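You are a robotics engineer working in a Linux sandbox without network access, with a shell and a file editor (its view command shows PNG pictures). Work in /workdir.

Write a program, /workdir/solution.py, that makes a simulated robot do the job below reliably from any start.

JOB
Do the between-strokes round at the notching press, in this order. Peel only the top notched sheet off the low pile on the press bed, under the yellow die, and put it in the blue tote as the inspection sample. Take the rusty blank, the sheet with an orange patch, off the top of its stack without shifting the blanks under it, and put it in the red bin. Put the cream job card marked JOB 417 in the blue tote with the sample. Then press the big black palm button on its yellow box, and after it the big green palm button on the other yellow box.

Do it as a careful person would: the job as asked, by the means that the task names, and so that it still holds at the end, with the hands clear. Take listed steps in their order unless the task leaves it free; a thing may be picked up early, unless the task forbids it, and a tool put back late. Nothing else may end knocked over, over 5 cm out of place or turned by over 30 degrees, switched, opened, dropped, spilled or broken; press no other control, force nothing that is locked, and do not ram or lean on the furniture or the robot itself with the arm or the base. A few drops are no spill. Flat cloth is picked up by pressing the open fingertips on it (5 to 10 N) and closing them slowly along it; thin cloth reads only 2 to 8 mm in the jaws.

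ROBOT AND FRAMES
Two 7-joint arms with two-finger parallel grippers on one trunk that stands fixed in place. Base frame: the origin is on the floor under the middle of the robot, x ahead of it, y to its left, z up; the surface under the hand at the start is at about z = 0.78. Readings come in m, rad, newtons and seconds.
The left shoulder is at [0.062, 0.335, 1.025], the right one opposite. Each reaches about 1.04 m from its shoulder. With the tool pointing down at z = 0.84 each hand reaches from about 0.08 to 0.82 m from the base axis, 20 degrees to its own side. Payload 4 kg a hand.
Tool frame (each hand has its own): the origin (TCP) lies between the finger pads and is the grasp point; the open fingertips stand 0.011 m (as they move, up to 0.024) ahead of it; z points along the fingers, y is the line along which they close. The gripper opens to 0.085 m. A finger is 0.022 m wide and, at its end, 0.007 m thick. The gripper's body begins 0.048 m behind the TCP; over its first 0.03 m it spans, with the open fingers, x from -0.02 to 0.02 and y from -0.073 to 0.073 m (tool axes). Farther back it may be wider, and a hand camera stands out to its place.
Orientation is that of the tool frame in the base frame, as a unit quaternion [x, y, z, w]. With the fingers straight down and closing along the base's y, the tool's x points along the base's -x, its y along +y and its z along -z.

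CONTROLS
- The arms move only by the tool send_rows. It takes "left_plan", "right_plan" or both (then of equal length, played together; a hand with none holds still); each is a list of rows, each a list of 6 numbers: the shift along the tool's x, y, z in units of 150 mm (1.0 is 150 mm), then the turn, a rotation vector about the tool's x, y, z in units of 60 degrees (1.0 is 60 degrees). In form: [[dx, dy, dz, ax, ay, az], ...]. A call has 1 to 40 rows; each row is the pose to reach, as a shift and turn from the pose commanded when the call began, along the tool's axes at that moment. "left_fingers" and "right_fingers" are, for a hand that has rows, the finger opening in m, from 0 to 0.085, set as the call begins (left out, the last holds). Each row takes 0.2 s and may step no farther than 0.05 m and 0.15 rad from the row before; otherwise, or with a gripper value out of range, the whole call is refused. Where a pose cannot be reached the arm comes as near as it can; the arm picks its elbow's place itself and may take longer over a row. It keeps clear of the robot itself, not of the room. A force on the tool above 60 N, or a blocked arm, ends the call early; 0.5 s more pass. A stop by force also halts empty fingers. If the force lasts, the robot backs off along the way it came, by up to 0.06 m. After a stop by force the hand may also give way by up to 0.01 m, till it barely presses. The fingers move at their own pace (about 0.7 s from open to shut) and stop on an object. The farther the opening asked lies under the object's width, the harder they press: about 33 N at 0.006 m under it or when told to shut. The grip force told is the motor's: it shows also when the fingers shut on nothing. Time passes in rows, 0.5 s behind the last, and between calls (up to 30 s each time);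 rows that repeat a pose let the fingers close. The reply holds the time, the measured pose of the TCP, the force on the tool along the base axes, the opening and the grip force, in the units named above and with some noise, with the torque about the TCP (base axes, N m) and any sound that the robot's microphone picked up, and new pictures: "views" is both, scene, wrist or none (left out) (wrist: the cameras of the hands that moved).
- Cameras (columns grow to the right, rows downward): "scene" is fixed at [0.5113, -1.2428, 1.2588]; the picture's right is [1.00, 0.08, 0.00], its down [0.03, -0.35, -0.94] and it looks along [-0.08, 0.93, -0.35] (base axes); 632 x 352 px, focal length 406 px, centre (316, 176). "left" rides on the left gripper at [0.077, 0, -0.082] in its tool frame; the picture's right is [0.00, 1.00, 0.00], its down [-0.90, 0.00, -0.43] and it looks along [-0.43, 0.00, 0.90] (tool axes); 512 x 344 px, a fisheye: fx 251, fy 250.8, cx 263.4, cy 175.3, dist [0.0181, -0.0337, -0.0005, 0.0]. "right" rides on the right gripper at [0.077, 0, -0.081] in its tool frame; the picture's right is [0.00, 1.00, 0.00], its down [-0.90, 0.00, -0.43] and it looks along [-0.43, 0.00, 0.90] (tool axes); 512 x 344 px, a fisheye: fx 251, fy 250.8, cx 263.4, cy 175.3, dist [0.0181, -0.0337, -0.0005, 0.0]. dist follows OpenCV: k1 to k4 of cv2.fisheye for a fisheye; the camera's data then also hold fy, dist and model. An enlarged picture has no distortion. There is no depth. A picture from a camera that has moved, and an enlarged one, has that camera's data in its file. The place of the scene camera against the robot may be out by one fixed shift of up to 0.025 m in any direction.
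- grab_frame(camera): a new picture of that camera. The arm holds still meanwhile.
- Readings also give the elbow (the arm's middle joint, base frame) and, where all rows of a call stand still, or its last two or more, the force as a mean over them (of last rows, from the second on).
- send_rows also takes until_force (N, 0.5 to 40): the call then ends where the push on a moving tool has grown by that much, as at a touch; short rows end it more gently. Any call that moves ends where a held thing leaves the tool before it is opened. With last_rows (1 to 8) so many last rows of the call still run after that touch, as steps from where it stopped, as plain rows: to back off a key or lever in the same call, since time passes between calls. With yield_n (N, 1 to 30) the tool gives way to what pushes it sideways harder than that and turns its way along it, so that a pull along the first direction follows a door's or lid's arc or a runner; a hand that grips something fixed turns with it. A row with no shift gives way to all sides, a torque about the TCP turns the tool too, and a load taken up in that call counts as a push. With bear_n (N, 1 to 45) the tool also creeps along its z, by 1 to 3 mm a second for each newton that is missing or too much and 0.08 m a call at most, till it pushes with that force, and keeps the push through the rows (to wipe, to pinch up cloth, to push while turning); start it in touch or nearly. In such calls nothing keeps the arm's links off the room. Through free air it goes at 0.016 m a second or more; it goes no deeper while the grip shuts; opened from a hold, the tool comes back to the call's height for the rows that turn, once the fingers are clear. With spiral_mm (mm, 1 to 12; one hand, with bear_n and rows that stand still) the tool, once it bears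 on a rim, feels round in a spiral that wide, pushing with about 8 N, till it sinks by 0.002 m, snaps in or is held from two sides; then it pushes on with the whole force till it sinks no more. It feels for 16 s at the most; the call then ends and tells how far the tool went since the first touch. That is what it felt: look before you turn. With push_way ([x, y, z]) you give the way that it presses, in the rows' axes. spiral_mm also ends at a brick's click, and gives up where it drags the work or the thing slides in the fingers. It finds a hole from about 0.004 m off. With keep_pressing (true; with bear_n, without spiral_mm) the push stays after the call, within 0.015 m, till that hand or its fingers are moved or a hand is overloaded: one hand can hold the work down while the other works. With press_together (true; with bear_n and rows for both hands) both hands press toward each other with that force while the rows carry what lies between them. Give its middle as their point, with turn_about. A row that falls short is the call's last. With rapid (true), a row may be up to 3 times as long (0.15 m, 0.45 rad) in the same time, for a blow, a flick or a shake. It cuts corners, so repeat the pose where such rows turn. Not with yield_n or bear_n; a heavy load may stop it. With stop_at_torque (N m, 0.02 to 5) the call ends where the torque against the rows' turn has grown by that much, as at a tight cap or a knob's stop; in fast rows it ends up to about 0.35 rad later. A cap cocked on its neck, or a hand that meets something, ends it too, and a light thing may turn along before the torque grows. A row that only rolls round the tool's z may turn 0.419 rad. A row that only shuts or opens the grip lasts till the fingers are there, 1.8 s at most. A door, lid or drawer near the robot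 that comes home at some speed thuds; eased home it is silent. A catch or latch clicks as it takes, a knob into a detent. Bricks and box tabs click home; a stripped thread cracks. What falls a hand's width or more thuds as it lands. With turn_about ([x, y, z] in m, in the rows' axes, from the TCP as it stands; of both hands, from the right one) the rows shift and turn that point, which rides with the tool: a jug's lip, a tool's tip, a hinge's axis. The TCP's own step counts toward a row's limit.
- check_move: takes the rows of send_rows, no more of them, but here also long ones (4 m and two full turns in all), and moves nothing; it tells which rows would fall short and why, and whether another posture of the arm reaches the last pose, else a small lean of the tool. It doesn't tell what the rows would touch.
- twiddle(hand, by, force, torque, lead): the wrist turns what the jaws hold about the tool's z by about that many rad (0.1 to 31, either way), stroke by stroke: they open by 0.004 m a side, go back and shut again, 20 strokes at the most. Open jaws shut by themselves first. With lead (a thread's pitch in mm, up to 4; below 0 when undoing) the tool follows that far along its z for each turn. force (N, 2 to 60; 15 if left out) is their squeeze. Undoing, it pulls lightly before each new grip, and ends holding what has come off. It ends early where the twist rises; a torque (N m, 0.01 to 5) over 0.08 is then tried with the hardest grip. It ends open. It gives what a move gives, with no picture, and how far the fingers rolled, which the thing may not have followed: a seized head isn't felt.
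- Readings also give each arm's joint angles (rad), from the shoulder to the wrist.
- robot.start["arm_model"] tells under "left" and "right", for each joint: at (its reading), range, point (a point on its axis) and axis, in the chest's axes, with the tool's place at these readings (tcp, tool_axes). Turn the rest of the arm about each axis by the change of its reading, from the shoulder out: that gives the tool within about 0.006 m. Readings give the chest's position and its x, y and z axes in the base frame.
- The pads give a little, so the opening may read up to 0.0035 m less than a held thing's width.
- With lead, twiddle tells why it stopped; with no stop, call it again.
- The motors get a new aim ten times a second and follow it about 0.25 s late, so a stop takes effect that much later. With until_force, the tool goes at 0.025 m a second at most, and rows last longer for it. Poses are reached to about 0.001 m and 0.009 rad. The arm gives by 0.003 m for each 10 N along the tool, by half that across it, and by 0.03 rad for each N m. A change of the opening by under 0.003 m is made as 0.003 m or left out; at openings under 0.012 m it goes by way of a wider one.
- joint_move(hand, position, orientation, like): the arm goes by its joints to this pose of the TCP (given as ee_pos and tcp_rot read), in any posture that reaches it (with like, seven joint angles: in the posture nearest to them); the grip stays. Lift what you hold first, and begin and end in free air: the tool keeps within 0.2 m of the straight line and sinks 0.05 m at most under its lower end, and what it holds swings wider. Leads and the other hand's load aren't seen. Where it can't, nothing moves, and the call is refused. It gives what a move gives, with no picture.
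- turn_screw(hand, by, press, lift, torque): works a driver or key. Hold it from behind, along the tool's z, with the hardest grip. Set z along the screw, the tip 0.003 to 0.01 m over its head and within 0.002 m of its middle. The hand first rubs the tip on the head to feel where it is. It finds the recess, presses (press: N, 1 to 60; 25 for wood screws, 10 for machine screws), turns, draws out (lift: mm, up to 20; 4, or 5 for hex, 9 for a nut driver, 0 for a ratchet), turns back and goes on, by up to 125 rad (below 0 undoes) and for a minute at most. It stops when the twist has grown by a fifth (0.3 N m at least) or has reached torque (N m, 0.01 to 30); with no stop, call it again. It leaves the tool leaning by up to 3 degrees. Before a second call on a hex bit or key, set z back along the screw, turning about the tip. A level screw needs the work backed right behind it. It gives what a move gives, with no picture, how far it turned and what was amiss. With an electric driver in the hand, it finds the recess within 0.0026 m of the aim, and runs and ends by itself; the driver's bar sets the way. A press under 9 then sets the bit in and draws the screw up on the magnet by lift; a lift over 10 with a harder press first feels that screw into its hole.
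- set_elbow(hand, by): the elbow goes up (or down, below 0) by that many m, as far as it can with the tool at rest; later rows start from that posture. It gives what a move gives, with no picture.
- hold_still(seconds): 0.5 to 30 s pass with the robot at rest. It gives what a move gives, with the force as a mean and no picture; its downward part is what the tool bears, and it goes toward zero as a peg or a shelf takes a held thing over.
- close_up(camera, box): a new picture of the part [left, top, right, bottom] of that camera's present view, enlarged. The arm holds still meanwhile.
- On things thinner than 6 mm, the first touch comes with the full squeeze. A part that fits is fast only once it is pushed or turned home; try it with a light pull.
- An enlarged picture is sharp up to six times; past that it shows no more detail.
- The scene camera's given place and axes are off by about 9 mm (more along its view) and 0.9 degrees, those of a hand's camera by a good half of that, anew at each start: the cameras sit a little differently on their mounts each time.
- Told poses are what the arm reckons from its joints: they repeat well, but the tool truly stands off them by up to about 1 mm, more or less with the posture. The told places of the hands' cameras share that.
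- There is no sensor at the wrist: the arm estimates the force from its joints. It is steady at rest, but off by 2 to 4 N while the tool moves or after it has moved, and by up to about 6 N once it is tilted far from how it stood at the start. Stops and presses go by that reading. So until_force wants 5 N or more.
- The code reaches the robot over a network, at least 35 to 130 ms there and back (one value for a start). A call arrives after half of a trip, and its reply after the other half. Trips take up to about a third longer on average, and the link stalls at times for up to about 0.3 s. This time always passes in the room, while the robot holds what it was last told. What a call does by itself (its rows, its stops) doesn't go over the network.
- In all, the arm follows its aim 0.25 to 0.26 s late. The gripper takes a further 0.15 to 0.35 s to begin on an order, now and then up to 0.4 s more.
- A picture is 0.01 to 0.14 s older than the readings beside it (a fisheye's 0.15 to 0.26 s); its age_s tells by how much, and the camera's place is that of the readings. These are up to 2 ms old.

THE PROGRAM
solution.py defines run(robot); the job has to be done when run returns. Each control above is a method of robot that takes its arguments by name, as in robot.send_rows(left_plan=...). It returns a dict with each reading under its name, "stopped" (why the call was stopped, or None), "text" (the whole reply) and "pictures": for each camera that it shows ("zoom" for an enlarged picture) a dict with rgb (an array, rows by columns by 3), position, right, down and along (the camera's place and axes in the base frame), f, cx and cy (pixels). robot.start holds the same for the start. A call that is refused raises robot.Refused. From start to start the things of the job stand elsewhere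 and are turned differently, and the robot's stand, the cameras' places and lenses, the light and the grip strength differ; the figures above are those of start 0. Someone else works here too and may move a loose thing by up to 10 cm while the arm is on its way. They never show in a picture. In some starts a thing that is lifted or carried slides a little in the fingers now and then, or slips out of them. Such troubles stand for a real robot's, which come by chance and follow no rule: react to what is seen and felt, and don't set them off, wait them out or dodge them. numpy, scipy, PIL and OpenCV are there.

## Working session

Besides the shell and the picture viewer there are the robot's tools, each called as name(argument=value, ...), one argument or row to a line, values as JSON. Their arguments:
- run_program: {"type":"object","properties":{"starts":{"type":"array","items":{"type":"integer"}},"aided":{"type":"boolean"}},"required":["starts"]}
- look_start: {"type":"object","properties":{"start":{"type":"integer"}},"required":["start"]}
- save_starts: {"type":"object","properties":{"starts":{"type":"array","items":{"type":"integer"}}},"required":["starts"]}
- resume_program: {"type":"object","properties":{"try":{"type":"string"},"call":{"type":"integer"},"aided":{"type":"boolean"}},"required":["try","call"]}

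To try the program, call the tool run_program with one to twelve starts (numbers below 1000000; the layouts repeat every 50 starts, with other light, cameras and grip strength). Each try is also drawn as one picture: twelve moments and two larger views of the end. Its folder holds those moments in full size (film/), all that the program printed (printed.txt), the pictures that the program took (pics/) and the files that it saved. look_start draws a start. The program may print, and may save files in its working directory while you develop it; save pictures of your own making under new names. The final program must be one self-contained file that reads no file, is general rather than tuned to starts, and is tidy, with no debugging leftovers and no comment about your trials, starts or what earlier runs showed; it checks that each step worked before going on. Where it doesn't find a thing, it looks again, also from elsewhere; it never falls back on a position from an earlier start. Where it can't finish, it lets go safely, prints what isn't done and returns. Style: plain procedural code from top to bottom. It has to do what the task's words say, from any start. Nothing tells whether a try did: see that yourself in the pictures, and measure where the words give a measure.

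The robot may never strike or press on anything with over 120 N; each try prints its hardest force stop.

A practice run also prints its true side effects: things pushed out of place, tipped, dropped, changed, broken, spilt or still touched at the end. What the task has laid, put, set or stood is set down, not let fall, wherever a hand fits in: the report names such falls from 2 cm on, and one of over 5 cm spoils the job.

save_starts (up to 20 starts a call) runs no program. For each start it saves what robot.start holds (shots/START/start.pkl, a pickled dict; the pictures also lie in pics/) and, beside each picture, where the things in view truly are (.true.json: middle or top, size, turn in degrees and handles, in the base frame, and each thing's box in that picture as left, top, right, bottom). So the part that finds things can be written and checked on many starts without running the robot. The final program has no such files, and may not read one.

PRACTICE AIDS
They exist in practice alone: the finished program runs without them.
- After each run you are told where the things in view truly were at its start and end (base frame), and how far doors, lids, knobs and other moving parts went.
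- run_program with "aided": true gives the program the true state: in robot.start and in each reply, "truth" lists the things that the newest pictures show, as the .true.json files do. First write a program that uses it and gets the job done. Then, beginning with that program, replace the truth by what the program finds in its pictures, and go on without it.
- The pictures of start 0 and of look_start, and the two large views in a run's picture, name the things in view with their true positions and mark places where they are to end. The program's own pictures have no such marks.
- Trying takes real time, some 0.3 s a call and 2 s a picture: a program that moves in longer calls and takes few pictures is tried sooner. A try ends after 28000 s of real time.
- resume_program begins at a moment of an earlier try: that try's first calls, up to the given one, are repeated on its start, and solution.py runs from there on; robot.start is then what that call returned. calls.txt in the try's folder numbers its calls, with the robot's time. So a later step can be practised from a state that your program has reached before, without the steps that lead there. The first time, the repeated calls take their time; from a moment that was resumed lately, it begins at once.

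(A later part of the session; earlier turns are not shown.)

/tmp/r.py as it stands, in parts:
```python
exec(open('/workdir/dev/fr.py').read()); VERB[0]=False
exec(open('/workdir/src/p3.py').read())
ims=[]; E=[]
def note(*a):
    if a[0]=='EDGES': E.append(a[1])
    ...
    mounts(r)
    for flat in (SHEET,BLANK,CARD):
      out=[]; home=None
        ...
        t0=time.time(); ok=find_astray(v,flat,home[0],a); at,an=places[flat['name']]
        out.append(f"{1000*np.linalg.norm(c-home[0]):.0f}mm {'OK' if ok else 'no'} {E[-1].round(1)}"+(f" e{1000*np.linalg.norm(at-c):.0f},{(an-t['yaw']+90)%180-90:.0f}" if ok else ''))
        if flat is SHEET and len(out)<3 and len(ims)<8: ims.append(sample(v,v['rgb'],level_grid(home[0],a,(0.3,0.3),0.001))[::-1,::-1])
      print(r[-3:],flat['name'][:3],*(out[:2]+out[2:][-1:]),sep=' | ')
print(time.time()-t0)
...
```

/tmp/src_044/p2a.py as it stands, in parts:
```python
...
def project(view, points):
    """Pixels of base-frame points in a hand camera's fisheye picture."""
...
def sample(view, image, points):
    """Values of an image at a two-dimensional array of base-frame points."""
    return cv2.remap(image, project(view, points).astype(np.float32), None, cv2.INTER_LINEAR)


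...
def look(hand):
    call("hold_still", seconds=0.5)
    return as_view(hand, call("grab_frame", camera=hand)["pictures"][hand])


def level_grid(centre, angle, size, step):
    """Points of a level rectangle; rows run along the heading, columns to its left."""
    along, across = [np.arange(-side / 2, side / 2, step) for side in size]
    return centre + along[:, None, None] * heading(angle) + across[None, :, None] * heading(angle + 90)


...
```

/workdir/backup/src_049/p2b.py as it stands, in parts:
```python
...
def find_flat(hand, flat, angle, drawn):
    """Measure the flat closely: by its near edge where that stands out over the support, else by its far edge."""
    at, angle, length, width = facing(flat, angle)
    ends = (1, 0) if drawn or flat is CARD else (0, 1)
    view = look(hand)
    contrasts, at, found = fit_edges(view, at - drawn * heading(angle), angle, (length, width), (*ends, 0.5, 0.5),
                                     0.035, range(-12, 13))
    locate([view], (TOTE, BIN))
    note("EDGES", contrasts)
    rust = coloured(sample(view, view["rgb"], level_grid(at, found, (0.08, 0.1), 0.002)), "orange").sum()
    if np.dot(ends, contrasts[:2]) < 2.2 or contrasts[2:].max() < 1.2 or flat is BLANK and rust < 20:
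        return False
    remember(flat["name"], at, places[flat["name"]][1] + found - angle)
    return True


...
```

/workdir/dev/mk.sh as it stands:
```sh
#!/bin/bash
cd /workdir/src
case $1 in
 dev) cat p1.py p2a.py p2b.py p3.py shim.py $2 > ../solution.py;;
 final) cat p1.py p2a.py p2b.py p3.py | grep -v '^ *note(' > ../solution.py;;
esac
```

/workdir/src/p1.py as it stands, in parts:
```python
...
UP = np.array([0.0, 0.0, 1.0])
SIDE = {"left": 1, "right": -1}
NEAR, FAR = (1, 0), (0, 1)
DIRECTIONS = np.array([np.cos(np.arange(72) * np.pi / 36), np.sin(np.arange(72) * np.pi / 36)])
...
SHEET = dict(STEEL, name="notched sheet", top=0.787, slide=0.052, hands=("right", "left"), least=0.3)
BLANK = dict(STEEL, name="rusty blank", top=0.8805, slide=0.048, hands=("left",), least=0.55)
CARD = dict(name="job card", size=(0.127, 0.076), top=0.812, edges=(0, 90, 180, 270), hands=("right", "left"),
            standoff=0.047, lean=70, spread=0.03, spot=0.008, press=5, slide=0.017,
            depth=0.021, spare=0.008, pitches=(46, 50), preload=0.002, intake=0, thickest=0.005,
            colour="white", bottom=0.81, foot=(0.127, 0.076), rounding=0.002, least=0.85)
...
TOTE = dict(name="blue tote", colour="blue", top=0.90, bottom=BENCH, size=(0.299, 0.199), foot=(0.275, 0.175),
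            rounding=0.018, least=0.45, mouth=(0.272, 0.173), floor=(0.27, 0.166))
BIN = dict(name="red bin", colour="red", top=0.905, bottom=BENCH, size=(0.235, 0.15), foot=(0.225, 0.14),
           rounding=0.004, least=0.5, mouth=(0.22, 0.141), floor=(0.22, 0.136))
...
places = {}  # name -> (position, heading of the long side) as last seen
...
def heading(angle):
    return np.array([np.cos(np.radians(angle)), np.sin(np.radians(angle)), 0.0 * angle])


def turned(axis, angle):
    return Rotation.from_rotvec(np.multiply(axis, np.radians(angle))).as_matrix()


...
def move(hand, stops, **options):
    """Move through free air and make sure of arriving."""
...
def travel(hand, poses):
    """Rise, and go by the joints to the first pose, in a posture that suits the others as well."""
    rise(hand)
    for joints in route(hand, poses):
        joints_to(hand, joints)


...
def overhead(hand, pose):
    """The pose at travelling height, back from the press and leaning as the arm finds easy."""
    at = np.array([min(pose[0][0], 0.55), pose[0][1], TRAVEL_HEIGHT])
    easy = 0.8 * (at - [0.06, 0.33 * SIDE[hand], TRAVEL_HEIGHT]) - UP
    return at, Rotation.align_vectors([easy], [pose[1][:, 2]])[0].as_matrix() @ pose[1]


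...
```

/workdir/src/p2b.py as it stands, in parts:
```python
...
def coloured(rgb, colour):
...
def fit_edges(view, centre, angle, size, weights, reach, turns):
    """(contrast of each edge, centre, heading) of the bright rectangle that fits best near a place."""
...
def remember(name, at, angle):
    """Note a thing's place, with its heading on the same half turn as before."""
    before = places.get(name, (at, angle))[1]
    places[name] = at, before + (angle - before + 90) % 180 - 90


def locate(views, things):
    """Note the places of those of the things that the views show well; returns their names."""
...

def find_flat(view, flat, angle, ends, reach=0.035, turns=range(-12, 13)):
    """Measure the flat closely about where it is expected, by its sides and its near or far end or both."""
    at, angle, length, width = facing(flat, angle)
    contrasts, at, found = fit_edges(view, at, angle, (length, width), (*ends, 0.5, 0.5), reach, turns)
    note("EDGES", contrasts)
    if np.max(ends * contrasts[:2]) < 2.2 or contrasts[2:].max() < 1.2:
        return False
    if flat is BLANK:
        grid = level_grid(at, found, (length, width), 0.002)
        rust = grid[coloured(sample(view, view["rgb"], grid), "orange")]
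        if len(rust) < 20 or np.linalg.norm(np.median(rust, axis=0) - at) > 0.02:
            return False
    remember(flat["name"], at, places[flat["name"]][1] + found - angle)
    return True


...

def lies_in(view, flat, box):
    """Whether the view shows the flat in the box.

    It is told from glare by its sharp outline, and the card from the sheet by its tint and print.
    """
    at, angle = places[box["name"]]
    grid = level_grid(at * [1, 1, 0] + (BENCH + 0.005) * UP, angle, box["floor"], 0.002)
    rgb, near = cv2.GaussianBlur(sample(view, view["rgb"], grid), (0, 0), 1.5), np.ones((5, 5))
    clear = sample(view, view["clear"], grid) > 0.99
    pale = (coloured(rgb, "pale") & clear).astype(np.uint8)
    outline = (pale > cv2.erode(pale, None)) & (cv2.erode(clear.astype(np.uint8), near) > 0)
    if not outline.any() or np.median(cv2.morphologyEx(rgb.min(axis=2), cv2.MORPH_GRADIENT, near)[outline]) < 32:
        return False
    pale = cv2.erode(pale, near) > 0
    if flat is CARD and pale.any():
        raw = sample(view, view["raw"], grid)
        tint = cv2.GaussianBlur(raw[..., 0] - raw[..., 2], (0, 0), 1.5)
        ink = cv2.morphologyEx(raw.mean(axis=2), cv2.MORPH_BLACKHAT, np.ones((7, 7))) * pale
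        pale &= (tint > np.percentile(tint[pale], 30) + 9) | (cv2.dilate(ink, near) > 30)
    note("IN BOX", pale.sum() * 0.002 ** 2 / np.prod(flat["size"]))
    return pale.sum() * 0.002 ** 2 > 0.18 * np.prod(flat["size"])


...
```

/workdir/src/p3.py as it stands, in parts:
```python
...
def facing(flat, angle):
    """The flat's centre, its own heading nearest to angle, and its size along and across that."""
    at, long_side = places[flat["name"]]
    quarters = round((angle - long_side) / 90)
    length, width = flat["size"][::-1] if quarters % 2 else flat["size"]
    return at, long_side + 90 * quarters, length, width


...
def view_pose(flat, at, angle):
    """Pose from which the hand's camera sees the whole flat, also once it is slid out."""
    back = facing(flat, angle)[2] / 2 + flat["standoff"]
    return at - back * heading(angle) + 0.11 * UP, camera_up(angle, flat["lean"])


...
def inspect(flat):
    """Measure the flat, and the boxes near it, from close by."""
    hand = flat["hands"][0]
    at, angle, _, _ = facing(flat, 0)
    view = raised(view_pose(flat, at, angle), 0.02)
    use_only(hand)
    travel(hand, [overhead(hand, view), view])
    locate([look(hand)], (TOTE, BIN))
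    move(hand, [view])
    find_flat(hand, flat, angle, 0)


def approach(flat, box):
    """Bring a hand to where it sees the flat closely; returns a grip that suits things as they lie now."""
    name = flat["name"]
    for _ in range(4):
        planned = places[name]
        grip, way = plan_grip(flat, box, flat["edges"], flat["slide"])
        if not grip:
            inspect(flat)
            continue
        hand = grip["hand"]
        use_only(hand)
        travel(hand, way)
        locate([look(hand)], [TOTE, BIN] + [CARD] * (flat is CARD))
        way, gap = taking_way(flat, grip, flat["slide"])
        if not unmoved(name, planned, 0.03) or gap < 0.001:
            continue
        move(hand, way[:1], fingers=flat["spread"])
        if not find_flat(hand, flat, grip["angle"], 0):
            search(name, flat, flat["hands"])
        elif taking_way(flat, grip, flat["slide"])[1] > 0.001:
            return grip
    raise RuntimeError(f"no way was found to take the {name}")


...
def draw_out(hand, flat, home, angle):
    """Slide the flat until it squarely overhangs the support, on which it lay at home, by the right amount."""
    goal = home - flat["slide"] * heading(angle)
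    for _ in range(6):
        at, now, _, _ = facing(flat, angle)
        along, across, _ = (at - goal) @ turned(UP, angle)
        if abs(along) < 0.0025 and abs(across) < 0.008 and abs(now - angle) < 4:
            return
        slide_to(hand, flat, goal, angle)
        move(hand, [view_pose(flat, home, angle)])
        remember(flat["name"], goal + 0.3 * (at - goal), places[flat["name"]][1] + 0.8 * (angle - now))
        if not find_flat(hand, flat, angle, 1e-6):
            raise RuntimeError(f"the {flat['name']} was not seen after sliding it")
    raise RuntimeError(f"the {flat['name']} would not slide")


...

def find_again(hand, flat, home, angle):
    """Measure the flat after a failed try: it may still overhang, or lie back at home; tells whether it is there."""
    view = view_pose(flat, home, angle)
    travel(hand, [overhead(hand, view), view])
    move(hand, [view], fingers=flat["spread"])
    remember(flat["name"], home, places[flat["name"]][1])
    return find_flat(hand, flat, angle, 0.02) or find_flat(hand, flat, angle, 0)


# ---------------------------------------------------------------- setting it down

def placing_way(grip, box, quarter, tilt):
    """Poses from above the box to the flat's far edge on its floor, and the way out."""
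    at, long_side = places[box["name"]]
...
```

View /tmp/a.png

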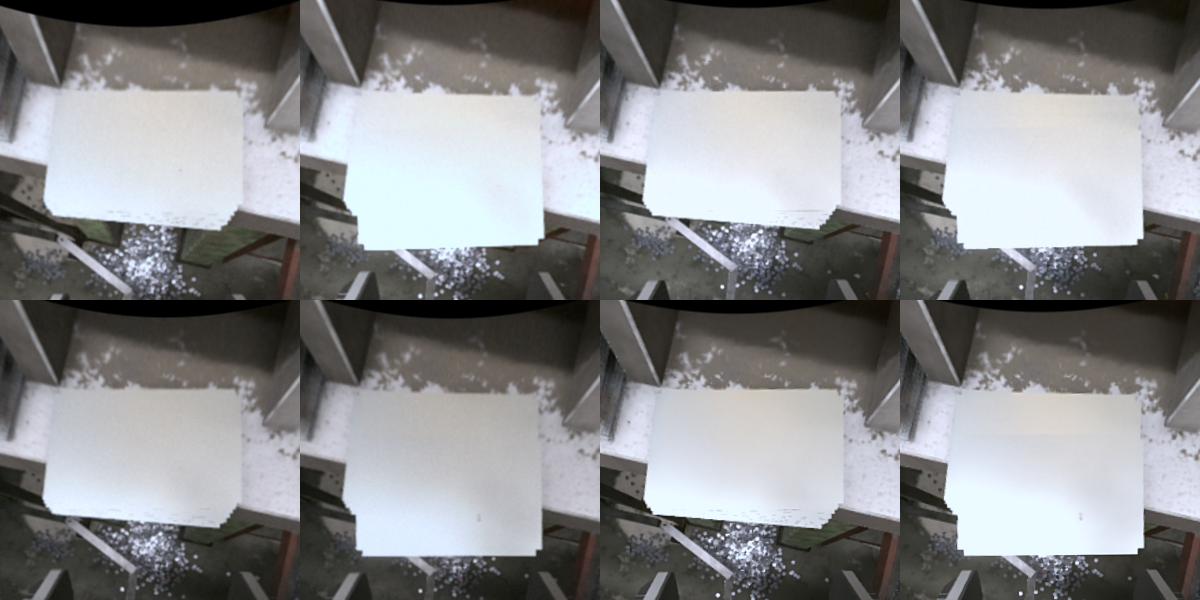

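```bash
cd /workdir && python - <<'E'
p=open('src/p2b.py').read()
old=p[p.index("def find_flat("):p.index("def lies_in(")]
new='''def rust_near(view, at):
    """The middle of the orange patch near this place on the stack's level, if there is one."""
    grid = level_grid(at, 0, (0.16, 0.2), 0.002)
    rust = grid[coloured(sample(view, view["rgb"], grid), "orange")]
    return np.median(rust, axis=0) if len(rust) > 20 else None


def find_flat(view, flat, angle, ends, reach=0.035, turn=12):
    """Measure the flat closely about where it is expected, by its sides and its near or far end or both."""
    at, angle, length, width = facing(flat, angle)
    contrasts, at, found = fit_edges(view, at, angle, (length, width), (*ends, 0.5, 0.5), reach,
                                     range(-turn, turn + 1))
    note("EDGES", contrasts)
    if np.max(ends * contrasts[:2]) < 2.2 or contrasts[2:].max() < 1.2:
        return False
    rust = rust_near(view, at) if flat is BLANK else at
    if rust is None or np.linalg.norm(rust - at) > 0.02:
        return False
    remember(flat["name"], at, places[flat["name"]][1] + found - angle)
    return True


def find_at_home(view, flat, angle):
    """Measure the flat where it lies squarely on its support; of a sheet only the far end is surely its own."""
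    locate([view], (TOTE, BIN))
    return find_flat(view, flat, angle, NEAR if flat is CARD else FAR)


def find_astray(view, flat, home, angle):
    """Measure the flat where it lies out of place on its support; the blank by what juts out beyond its stack."""
    at = rust_near(view, home) if flat is BLANK else home - 0.02 * heading(angle)
    if at is None:
        return False
    remember(flat["name"], at, places[flat["name"]][1])
    if flat is SHEET:
        return find_flat(view, flat, angle, NEAR)
    if flat is CARD:
        return find_flat(view, flat, angle, BOTH, 0.05, 90)
    stack = project(view, level_grid(home, angle, np.add(flat["size"][::-1], 0.012), 0.002))
    clear = cv2.fillConvexPoly(view["clear"].copy(), cv2.convexHull(stack.reshape(-1, 2).astype(np.int32)), 0)
    return find_flat(dict(view, clear=clear), flat, angle, BOTH, 0.016, 90)


'''
open('src/p2b.py','w').write(p.replace(old,new))
p=open('src/p1.py').read()
p=p.replace('''NEAR, FAR = (1, 0), (0, 1)''','''NEAR, FAR, BOTH = (1, 0), (0, 1), (1, 1)''')
open('src/p1.py','w').write(p)
p=open('src/p3.py').read()
p=p.replace('''    move(hand, [view])
    find_flat(hand, flat, angle, 0)
''','''    move(hand, [view])
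    find_at_home(look(hand), flat, angle)
''')
p=p.replace('''if not find_flat(hand, flat, grip["angle"], 0):''','''if not find_at_home(look(hand), flat, grip["angle"]):''')
p=p.replace('''        if not find_flat(hand, flat, angle, 1e-6):
''','''        view = look(hand)
        locate([view], (TOTE, BIN))
        if not find_flat(view, flat, angle, NEAR) and not find_astray(view, flat, home, angle):
''')
old=p[p.index("def find_again("):p.index("# ---------------------------------------------------------------- setting it down")]
new='''def find_again(hand, flat, home, angle):
    """Measure the flat on its support after a failed try; tells whether it is there."""
    pose = view_pose(flat, home, angle)
    travel(hand, [overhead(hand, pose), pose])
    move(hand, [pose], fingers=flat["spread"])
    view, square = look(hand), (home, places[flat["name"]][1])
    if find_astray(view, flat, home, angle):
        return True
    places[flat["name"]] = square
    return find_at_home(view, flat, angle)


'''
p=p.replace(old,new)
open('src/p3.py','w').write(p)
E
sed -i 's/for flat in (SHEET,BLANK,CARD):/for flat in (BLANK,CARD):/; s/(out\[:2\]+out\[2:\]\[-1:\])/out[:5]/; s/^save.*//' /tmp/r.py; python /tmp/r.py | sed 's/  */ /g; s/\[ /[/g'
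```

```text
188 | rus | 0mm no [0.2 0.1 0.4 5.9] | 27mm no [6.3 0. 0.7 1. ] | 33mm OK [6.2 0. 1.2 1. ] e1,0
188 | job | 0mm OK [6.2 5.9 5.8 6. ] e1,0 | 19mm OK [6. 6.4 3.4 -0. ] e42,89
191 | rus | 0mm no [0.2 0. 0.3 5.9] | 27mm no [6.4 0. 0.8 0.9] | 35mm OK [6.3 0. 1.2 1.4] e1,0
191 | job
205 | rus | 0mm no [0.4 0.1 0.3 5.9] | 37mm OK [6.8 0. 1.2 1.5] e1,0
205 | job | 0mm OK [7. 6.6 6.7 5.9] e1,0 | 19mm OK [7.1 1.9 6.5 5.6] e1,0
209 | rus | 0mm no [0.3 0. 0.1 6.1] | 35mm OK [6.3 0. 1.4 1.6] e2,0
209 | job | 0mm OK [6.7 6.4 6.1 6.9] e1,0 | 18mm OK [7. 3.3 6.6 6.9] e1,0
211 | rus | 0mm no [0.2 0. 0.2 6.1] | 32mm no [6.7 0. 0.8 1.1] | 6mm no [5. 0. 0.8 0. ] | 6mm no [4.9 0. 0.8 0. ] | 41mm OK [6.6 0. 0.8 2.3] e1,0
211 | job | 0mm OK [6.6 6.8 6.9 6.3] e0,0 | 19mm OK [7. 4. 6.8 6.2] e1,0 | 17mm OK [6.9 4.2 6.6 6.4] e1,0 | 17mm OK [7.1 4.1 6.7 6.5] e1,0
212 | rus | 0mm no [0.4 0.1 -0.1 6.2] | 36mm OK [6.5 0. 1.5 1.3] e1,0
212 | job | 0mm OK [6.7 6.6 6.9 6.7] e1,0 | 18mm OK [6.6 3.5 6.9 6.9] e1,0
191 | rus | 0mm no [0.2 0.1 0.3 5.9] | 31mm no [6.2 0. 1. 1. ] | 38mm OK [6.5 0. 1.7 1.3] e2,0
191 | job | 0mm OK [7. 6.6 7. 6.4] e1,0 | 18mm OK [6.6 3.7 7. 6.1] e1,0
211 | rus | 0mm no [0.2 0. 0.3 6.3] | 36mm OK [6.7 0. 1.2 1.2] e1,0 | 40mm OK [6.7 0. 1.4 1.6] e0,1
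211 | job | 0mm OK [6.7 6.7 7. 6.3] e0,0 | 18mm OK [6.5 4.5 6.4 6.9] e0,0
212 | rus | 0mm no [0.1 0.2 0.4 6.4] | 43mm OK [6.9 0. 1.9 1.8] e1,0
212 | job | 0mm OK [6.8 6.1 6.8 6.6] e1,0 | 18mm OK [6.7 3.4 6.8 6.5] e1,0
213 | rus | 0mm no [0.3 0.2 0.2 5.8] | 42mm OK [6.8 0. 1.6 2.1] e2,0
213 | job | 0mm OK [7. 6. 6. 6.5] e1,0 | 19mm OK [7.3 3.1 6.1 6.6] e1,0
214 | rus | 0mm no [0.2 0.1 0.2 6.3] | 34mm OK [6.3 0. 1.3 1.1] e2,0 | 40mm OK [6.6 0. 1.8 1.4] e1,0 | 32mm OK [2.7 1.2 5.5 0.3] e2,0 | 32mm OK [2.6 1.3 5.3 0.2] e2,0
214 | job
215 | rus | 0mm no [0.2 0.1 0.1 5.6] | 43mm OK [7.1 0. 1.9 1.8] e1,0
215 | job | 0mm OK [6.7 7.1 7.3 6.5] e2,0 | 19mm OK [7.1 4.1 7.1 6.9] e2,0
217 | rus | 0mm no [0.4 0.1 -0. 5.7] | 38mm OK [6.4 0. 1.3 1.5] e1,0
217 | job | 0mm OK [6.6 6.6 6.5 6.8] e1,0 | 16mm OK [6.7 3.8 6.1 7. ] e2,0
219 | rus | 0mm no [0.4 0.1 0.2 5.4] | 31mm no [6.1 0. 0.9 1. ] | 39mm OK [6.5 0. 1.4 1.7] e0,0
219 | job | 0mm OK [6.4 6.3 5.4 6.6] e1,0 | 18mm OK [6.6 2.9 5.9 6.8] e1,0
1.8428318500518799
```

```bash
cd /workdir && python - <<'E'
p=open('src/p2b.py').read()
p=p.replace('''    if rust is None or np.linalg.norm(rust - at) > 0.02:
''','''    if rust is None or np.any(np.abs((rust - at) @ turned(UP, found))[:2] > (0.009, 0.018)):
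''')
old=p[p.index("def find_astray("):p.index("def lies_in(")]
new='''def find_astray(view, flat, home, angle):
    """Measure the flat where it lies out of place on its support; the blank by what juts out beyond its stack."""
    at = rust_near(view, home) if flat is BLANK else home - 0.02 * heading(angle)
    if at is None:
        return False
    remember(flat["name"], at, places[flat["name"]][1])
    if flat is not BLANK:
        locate([view], [CARD] * (flat is CARD))
        return find_flat(view, flat, angle, NEAR)
    stack = project(view, level_grid(home, angle, np.add(flat["size"][::-1], 0.012), 0.002))
    clear = cv2.fillConvexPoly(view["clear"].copy(), cv2.convexHull(stack.reshape(-1, 2).astype(np.int32)), 0)
    return (find_flat(dict(view, clear=clear), flat, angle, BOTH, 0.016, 90)
            or find_flat(view, flat, angle, NEAR, 0.016) or find_flat(view, flat, angle, FAR, 0.016))


'''
open('src/p2b.py','w').write(p.replace(old,new))
p=open('src/p3.py').read()
old=p[p.index("    view, square = look"):p.index("# ---------------------------------------------------------------- setting it down")]
p=p.replace(old,'''    return find_astray(look(hand), flat, home, angle)


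''')
open('src/p3.py','w').write(p)
E
sed -i 's/for flat in (BLANK,CARD):/for flat in (SHEET,BLANK,CARD):/; s/ {E\[-1\].round(1)}//' /tmp/r.py; python /tmp/r.py | sed 's/  */ /g; s/\[ /[/g' | paste - - - | cut -c1-260
```

```text
188 | not | 0mm OK e17,-5 | 37mm OK e2,0 | 42mm OK e2,-1	188 | rus | 0mm OK e2,-2 | 27mm OK e1,-1 | 33mm OK e1,0	188 | job | 0mm OK e2,-0 | 19mm OK e2,0
191 | not | 0mm OK e17,-5 | 36mm OK e2,0 | 44mm OK e2,0	191 | rus | 0mm OK e2,-2 | 27mm OK e1,0 | 35mm OK e1,0	191 | job
205 | not | 0mm OK e15,-5 | 46mm OK e1,0	205 | rus | 0mm OK e1,-2 | 37mm OK e1,0	205 | job | 0mm OK e1,0 | 19mm OK e1,0
209 | not | 0mm OK e15,-5 | 45mm OK e1,1	209 | rus | 0mm OK e4,-2 | 35mm OK e2,0	209 | job | 0mm OK e1,0 | 18mm OK e1,0
211 | not | 0mm OK e15,-5 | 37mm OK e2,1 | 44mm OK e2,0	211 | rus | 0mm OK e1,-2 | 32mm OK e0,0 | 6mm no | 6mm no | 41mm OK e1,0	211 | job | 0mm OK e1,0 | 19mm OK e1,-0 | 17mm OK e1,-0 | 17mm OK e1,-0
212 | not | 0mm OK e15,-5 | 45mm OK e1,0	212 | rus | 0mm OK e3,-2 | 36mm OK e1,0	212 | job | 0mm OK e1,0 | 18mm OK e1,0
191 | not | 0mm OK e16,-5 | 0mm OK e16,-5 | 36mm OK e1,0 | 42mm OK e2,0	191 | rus | 0mm OK e3,-2 | 31mm OK e2,1 | 38mm OK e2,0	191 | job | 0mm OK e1,0 | 18mm OK e2,0
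211 | not | 0mm OK e15,-5 | 39mm OK e1,0 | 44mm OK e1,1	211 | rus | 0mm OK e1,-2 | 36mm OK e1,0 | 40mm OK e0,1	211 | job | 0mm OK e1,0 | 18mm OK e1,1
212 | not | 0mm OK e15,-5 | 44mm OK e2,0	212 | rus | 0mm OK e1,0 | 43mm OK e1,0	212 | job | 0mm OK e1,0 | 18mm OK e1,0
213 | not | 0mm OK e17,-5 | 0mm OK e16,-5 | 46mm OK e2,0	213 | rus | 0mm OK e3,-2 | 42mm OK e2,0	213 | job | 0mm OK e1,-0 | 19mm OK e1,0
214 | not | 0mm OK e17,-5 | 37mm OK e3,0 | 44mm OK e3,0	214 | rus | 0mm OK e2,-2 | 34mm OK e2,0 | 40mm OK e1,0 | 32mm OK e2,0 | 32mm OK e2,0	214 | job
215 | not | 0mm OK e17,-5 | 46mm OK e2,1 | 41mm OK e2,0	215 | rus | 0mm OK e2,-2 | 43mm OK e1,0	215 | job | 0mm OK e2,0 | 19mm OK e2,1
217 | not | 0mm OK e18,-5 | 41mm OK e2,0 | 46mm OK e2,1	217 | rus | 0mm OK e1,-2 | 38mm OK e1,0	217 | job | 0mm OK e1,-0 | 16mm OK e2,0
219 | not | 0mm OK e16,-5 | 37mm OK e1,1 | 43mm OK e1,0	219 | rus | 0mm OK e2,-2 | 31mm OK e1,0 | 39mm OK e0,0	219 | job | 0mm OK e1,-0 | 18mm OK e1,0
0.44533848762512207		
```

```bash
cd /workdir && dev/mk.sh dev && python -c "import ast;ast.parse(open('solution.py').read())"
```

```text
(no output)
```

run_program(
  starts=[214,241,242,220],
  aided=true,
)

```text
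start 214: the program ran to its end; ended at 267 s after 124 calls; force stops 0; side effects: none; picture: runs/051_start214/film.png
truly, at the start (base frame, m): notched sheet middle [0.819, -0.203, 0.787], turned -77.0 degrees; dispatch tote middle [0.312, -0.53, 0.84], turned 85.0 degrees; rusty blank middle [0.702, 0.234, 0.88], turned -90.0 degrees; reject bin middle [0.308, 0.053, 0.843], turned 152.0 degrees; job card middle [0.3, -0.212, 0.811], turned -90.0 degrees; black palm button middle [0.535, -0.02, 0.849], slid to -0.0 (shut 0.0, open 0.006); green palm button middle [0.535, -0.4, 0.849], slid to -0.0 (shut 0.0, open 0.006); counter reset button middle [0.515, 0.155, 0.852], slid to -0.0 (shut 0.0, open 0.005); mode selector middle [0.53, 0.25, 0.854], turned to 0.0 degrees (shut 0.0, open 60.0); steel blank middle [0.702, 0.234, 0.879], turned -91.0 degrees; steel blank middle [0.702, 0.234, 0.879], turned -91.0 degrees; steel blank middle [0.702, 0.234, 0.878], turned -91.0 degrees; steel blank middle [0.703, 0.234, 0.877], turned -91.0 degrees; steel blank middle [0.702, 0.235, 0.876], turned -91.0 degrees; steel blank middle [0.701, 0.235, 0.875], turned -92.0 degrees; strapped blank bundle middle [0.703, 0.236, 0.859], turned -92.0 degrees
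truly, at the end (base frame, m): notched sheet middle [0.331, -0.53, 0.784], turned -94.0 degrees; dispatch tote middle [0.312, -0.53, 0.84], turned 85.0 degrees; rusty blank middle [0.661, 0.234, 0.88], turned -91.0 degrees; reject bin middle [0.308, 0.053, 0.843], turned 152.0 degrees; job card middle [0.3, -0.212, 0.811], turned -90.0 degrees; black palm button middle [0.535, -0.02, 0.849], slid to -0.0 (shut 0.0, open 0.006); green palm button middle [0.535, -0.4, 0.849], slid to -0.0 (shut 0.0, open 0.006); mode selector middle [0.53, 0.25, 0.854], turned to 0.0 degrees (shut 0.0, open 60.0); counter reset button middle [0.515, 0.155, 0.852], slid to -0.0 (shut 0.0, open 0.005); stop button middle [0.52, 0.315, 0.852], slid to -0.0 (shut 0.0, open 0.005); steel blank middle [0.701, 0.234, 0.879], turned -91.0 degrees; steel blank middle [0.701, 0.234, 0.879], turned -91.0 degrees; steel blank middle [0.701, 0.234, 0.878], turned -91.0 degrees; steel blank middle [0.702, 0.234, 0.877], turned -91.0 degrees; steel blank middle [0.701, 0.236, 0.876], turned -91.0 degrees; steel blank middle [0.7, 0.235, 0.875], turned -92.0 degrees
truly, parts that move: black palm button slides from 0 (shut) to 6 (open) mm: -0 at the start, -0 to -0 on the way, -0 at the end; green palm button slides from 0 (shut) to 6 (open) mm: -0 at the start, -0 to -0 on the way, -0 at the end; counter reset button slides from 0 (shut) to 5 (open) mm: -0 at the start, -0 to -0 on the way, -0 at the end; mode selector turns from 0 (shut) to 60 (open) degrees: 0 at the start, 0 to 0 on the way, 0 at the end; stop button slides from 0 (shut) to 5 (open) mm: -0 at the start, -0 to -0 on the way, -0 at the end; start button slides from 0 (shut) to 5 (open) mm: -0 at the start, -0 to -0 on the way, -0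 at the end; emergency stop knob slides from 0 (shut) to 8 (open) mm: 0 at the start, 0 to 0 on the way, 0 at the end; mains isolator turns from 0 (shut) to 90 (open) degrees: 90 at the start, 90 to 90 on the way, 90 at the end
Stopped: the rusty blank was not seen after sliding it. Not done: the rusty blank into the red bin; the job card into the blue tote; pressing the black palm button; pressing the green palm button.

start 241: the program ran to its end; ended at 313 s after 143 calls; force stops 0; side effects: none; picture: runs/051_start241/film.png
truly, at the start (base frame, m): notched sheet middle [0.819, -0.103, 0.787], turned -77.0 degrees; dispatch tote middle [0.461, -0.138, 0.84], turned 180.0 degrees; rusty blank middle [0.702, 0.334, 0.88], turned -90.0 degrees; reject bin middle [0.353, 0.472, 0.842], turned 90.0 degrees; job card middle [0.3, 0.054, 0.811], turned -90.0 degrees; black palm button middle [0.535, 0.08, 0.849], slid to -0.0 (shut 0.0, open 0.006); green palm button middle [0.535, -0.3, 0.849], slid to -0.0 (shut 0.0, open 0.006); counter reset button middle [0.515, 0.255, 0.852], slid to -0.0 (shut 0.0, open 0.005); mode selector middle [0.53, 0.35, 0.854], turned to 0.0 degrees (shut 0.0, open 60.0); stop button middle [0.52, 0.415, 0.852], slid to -0.0 (shut 0.0, open 0.005); start button middle [0.52, 0.465, 0.852], slid to -0.0 (shut 0.0, open 0.005); sanding block middle [0.3, 0.054, 0.795], turned -90.0 degrees; steel blank middle [0.702, 0.334, 0.879], turned -91.0 degrees; steel blank middle [0.702, 0.334, 0.879], turned -91.0 degrees; steel blank middle [0.702, 0.334, 0.878], turned -91.0 degrees; steel blank middle [0.701, 0.335, 0.875], turned -92.0 degrees
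truly, at the end (base frame, m): notched sheet middle [0.46, -0.116, 0.784], turned 1.0 degrees; dispatch tote middle [0.461, -0.134, 0.84], turned 179.0 degrees; rusty blank middle [0.638, 0.335, 0.84], turned -91.0 degrees; reject bin middle [0.353, 0.472, 0.842], turned 90.0 degrees; job card middle [0.3, 0.054, 0.811], turned -90.0 degrees; black palm button middle [0.535, 0.08, 0.849], slid to -0.0 (shut 0.0, open 0.006); green palm button middle [0.535, -0.3, 0.849], slid to -0.0 (shut 0.0, open 0.006); mode selector middle [0.53, 0.35, 0.854], turned to 0.0 degrees (shut 0.0, open 60.0); counter reset button middle [0.515, 0.255, 0.852], slid to -0.0 (shut 0.0, open 0.005); stop button middle [0.52, 0.415, 0.852], slid to -0.0 (shut 0.0, open 0.005); steel blank middle [0.707, 0.334, 0.879], turned -91.0 degrees; steel blank middle [0.707, 0.334, 0.879], turned -91.0 degrees; steel blank middle [0.706, 0.333, 0.878], turned -91.0 degrees; steel blank middle [0.706, 0.334, 0.877], turned -90.0 degrees; steel blank middle [0.705, 0.336, 0.876], turned -91.0 degrees; steel blank middle [0.704, 0.335, 0.876], turned -91.0 degrees
truly, parts that move: black palm button slides from 0 (shut) to 6 (open) mm: -0 at the start, -0 to -0 on the way, -0 at the end; green palm button slides from 0 (shut) to 6 (open) mm: -0 at the start, -0 to -0 on the way, -0 at the end; counter reset button slides from 0 (shut) to 5 (open) mm: -0 at the start, -0 to -0 on the way, -0 at the end; mode selector turns from 0 (shut) to 60 (open) degrees: 0 at the start, 0 to 0 on the way, 0 at the end; stop button slides from 0 (shut) to 5 (open) mm: -0 at the start, -0 to -0 on the way, -0 at the end; start button slides from 0 (shut) to 5 (open) mm: -0 at the start, -0 to -0 on the way, -0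 at the end; emergency stop knob slides from 0 (shut) to 8 (open) mm: 0 at the start, 0 to 0 on the way, 0 at the end; mains isolator turns from 0 (shut) to 90 (open) degrees: 90 at the start, 90 to 90 on the way, 90 at the end
Stopped: the rusty blank slipped and could not be taken again. Not done: the rusty blank into the red bin; the job card into the blue tote; pressing the black palm button; pressing the green palm button.

start 242: the program ran to its end; ended at 421 s after 197 calls; force stops 0; side effects: none; picture: runs/051_start242/film.png
truly, at the start (base frame, m): notched sheet middle [0.819, -0.153, 0.787], turned -77.0 degrees; dispatch tote middle [0.338, -0.63, 0.84], turned 164.0 degrees; rusty blank middle [0.702, 0.284, 0.88], turned -90.0 degrees; reject bin middle [0.46, -0.102, 0.842], turned 84.0 degrees; job card middle [0.3, -0.27, 0.811], turned -90.0 degrees; black palm button middle [0.535, 0.03, 0.849], slid to -0.0 (shut 0.0, open 0.006); green palm button middle [0.535, -0.35, 0.849], slid to -0.0 (shut 0.0, open 0.006); sanding block middle [0.3, -0.27, 0.795], turned -90.0 degrees; counter reset button middle [0.515, 0.205, 0.852], slid to -0.0 (shut 0.0, open 0.005)
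truly, at the end (base frame, m): notched sheet middle [0.343, -0.61, 0.784], turned -16.0 degrees; dispatch tote middle [0.338, -0.63, 0.84], turned 164.0 degrees; rusty blank middle [0.461, -0.106, 0.784], turned 174.0 degrees; reject bin middle [0.46, -0.102, 0.843], turned 84.0 degrees; job card middle [0.402, -0.648, 0.786], turned 164.0 degrees; black palm button middle [0.535, 0.03, 0.849], slid to -0.0 (shut 0.0, open 0.006); green palm button middle [0.535, -0.35, 0.849], slid to -0.0 (shut 0.0, open 0.006); big spanner middle [0.255, 0.724, 0.785], turned -88.0 degrees; sanding block middle [0.301, -0.281, 0.795], turned -89.0 degrees; shank nut middle [0.939, -0.199, 1.039], turned to 0.0 degrees (shut 0.0, open 360.0)
truly, parts that move: black palm button slides from 0 (shut) to 6 (open) mm: -0 at the start, -0 to 6 on the way, -0 at the end; green palm button slides from 0 (shut) to 6 (open) mm: -0 at the start, -0 to 6 on the way, -0 at the end; counter reset button slides from 0 (shut) to 5 (open) mm: -0 at the start, -0 to -0 on the way, -0 at the end; mode selector turns from 0 (shut) to 60 (open) degrees: 0 at the start, 0 to 0 on the way, 0 at the end; stop button slides from 0 (shut) to 5 (open) mm: -0 at the start, -0 to -0 on the way, -0 at the end; start button slides from 0 (shut) to 5 (open) mm: -0 at the start, -0 to -0 on the way, -0 at the end; emergency stop knob slides from 0 (shut) to 8 (open) mm: 0 at the start, 0 to 0 on the way, 0 at the end; mains isolator turns from 0 (shut) to 90 (open) degrees: 90 at the start, 90 to 90 on the way, 90 at the end
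The round is done.

start 220: the program ran to its end; ended at 525 s after 243 calls; force stops 0; side effects: none; picture: runs/051_start220/film.png
truly, at the start (base frame, m): notched sheet middle [0.919, -0.053, 0.787], turned -77.0 degrees; dispatch tote middle [0.432, -0.331, 0.84], turned -61.0 degrees; rusty blank middle [0.802, 0.384, 0.88], turned -90.0 degrees; reject bin middle [0.375, 0.369, 0.842], turned 4.0 degrees; job card middle [0.4, 0.136, 0.811], turned -90.0 degrees; black palm button middle [0.635, 0.13, 0.849], slid to -0.0 (shut 0.0, open 0.006); green palm button middle [0.635, -0.25, 0.849], slid to -0.0 (shut 0.0, open 0.006); counter reset button middle [0.615, 0.305, 0.852], slid to -0.0 (shut 0.0, open 0.005); mode selector middle [0.63, 0.4, 0.854], turned to 0.0 degrees (shut 0.0, open 60.0); stop button middle [0.62, 0.465, 0.852], slid to -0.0 (shut 0.0, open 0.005)
truly, at the end (base frame, m): notched sheet middle [0.447, -0.321, 0.784], turned -61.0 degrees; dispatch tote middle [0.432, -0.331, 0.84], turned -61.0 degrees; rusty blank middle [0.371, 0.366, 0.784], turned 94.0 degrees; reject bin middle [0.375, 0.369, 0.843], turned 4.0 degrees; job card middle [0.402, -0.278, 0.786], turned -61.0 degrees; black palm button middle [0.635, 0.13, 0.849], slid to -0.0 (shut 0.0, open 0.006); green palm button middle [0.635, -0.25, 0.849], slid to -0.0 (shut 0.0, open 0.006); big spanner middle [0.355, 0.824, 0.785], turned -88.0 degrees
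truly, parts that move: black palm button slides from 0 (shut) to 6 (open) mm: -0 at the start, -0 to 6 on the way, -0 at the end; green palm button slides from 0 (shut) to 6 (open) mm: -0 at the start, -0 to 6 on the way, -0 at the end; counter reset button slides from 0 (shut) to 5 (open) mm: -0 at the start, -0 to -0 on the way, -0 at the end; mode selector turns from 0 (shut) to 60 (open) degrees: 0 at the start, 0 to 0 on the way, 0 at the end; stop button slides from 0 (shut) to 5 (open) mm: -0 at the start, -0 to -0 on the way, -0 at the end; emergency stop knob slides from 0 (shut) to 8 (open) mm: 0 at the start, 0 to 0 on the way, 0 at the end; start button slides from 0 (shut) to 5 (open) mm: -0 at the start, -0 to -0 on the way, -0 at the end; mains isolator turns from 0 (shut) to 90 (open) degrees: 90 at the start, 90 to 90 on the way, 90 at the end
The round is done.
```

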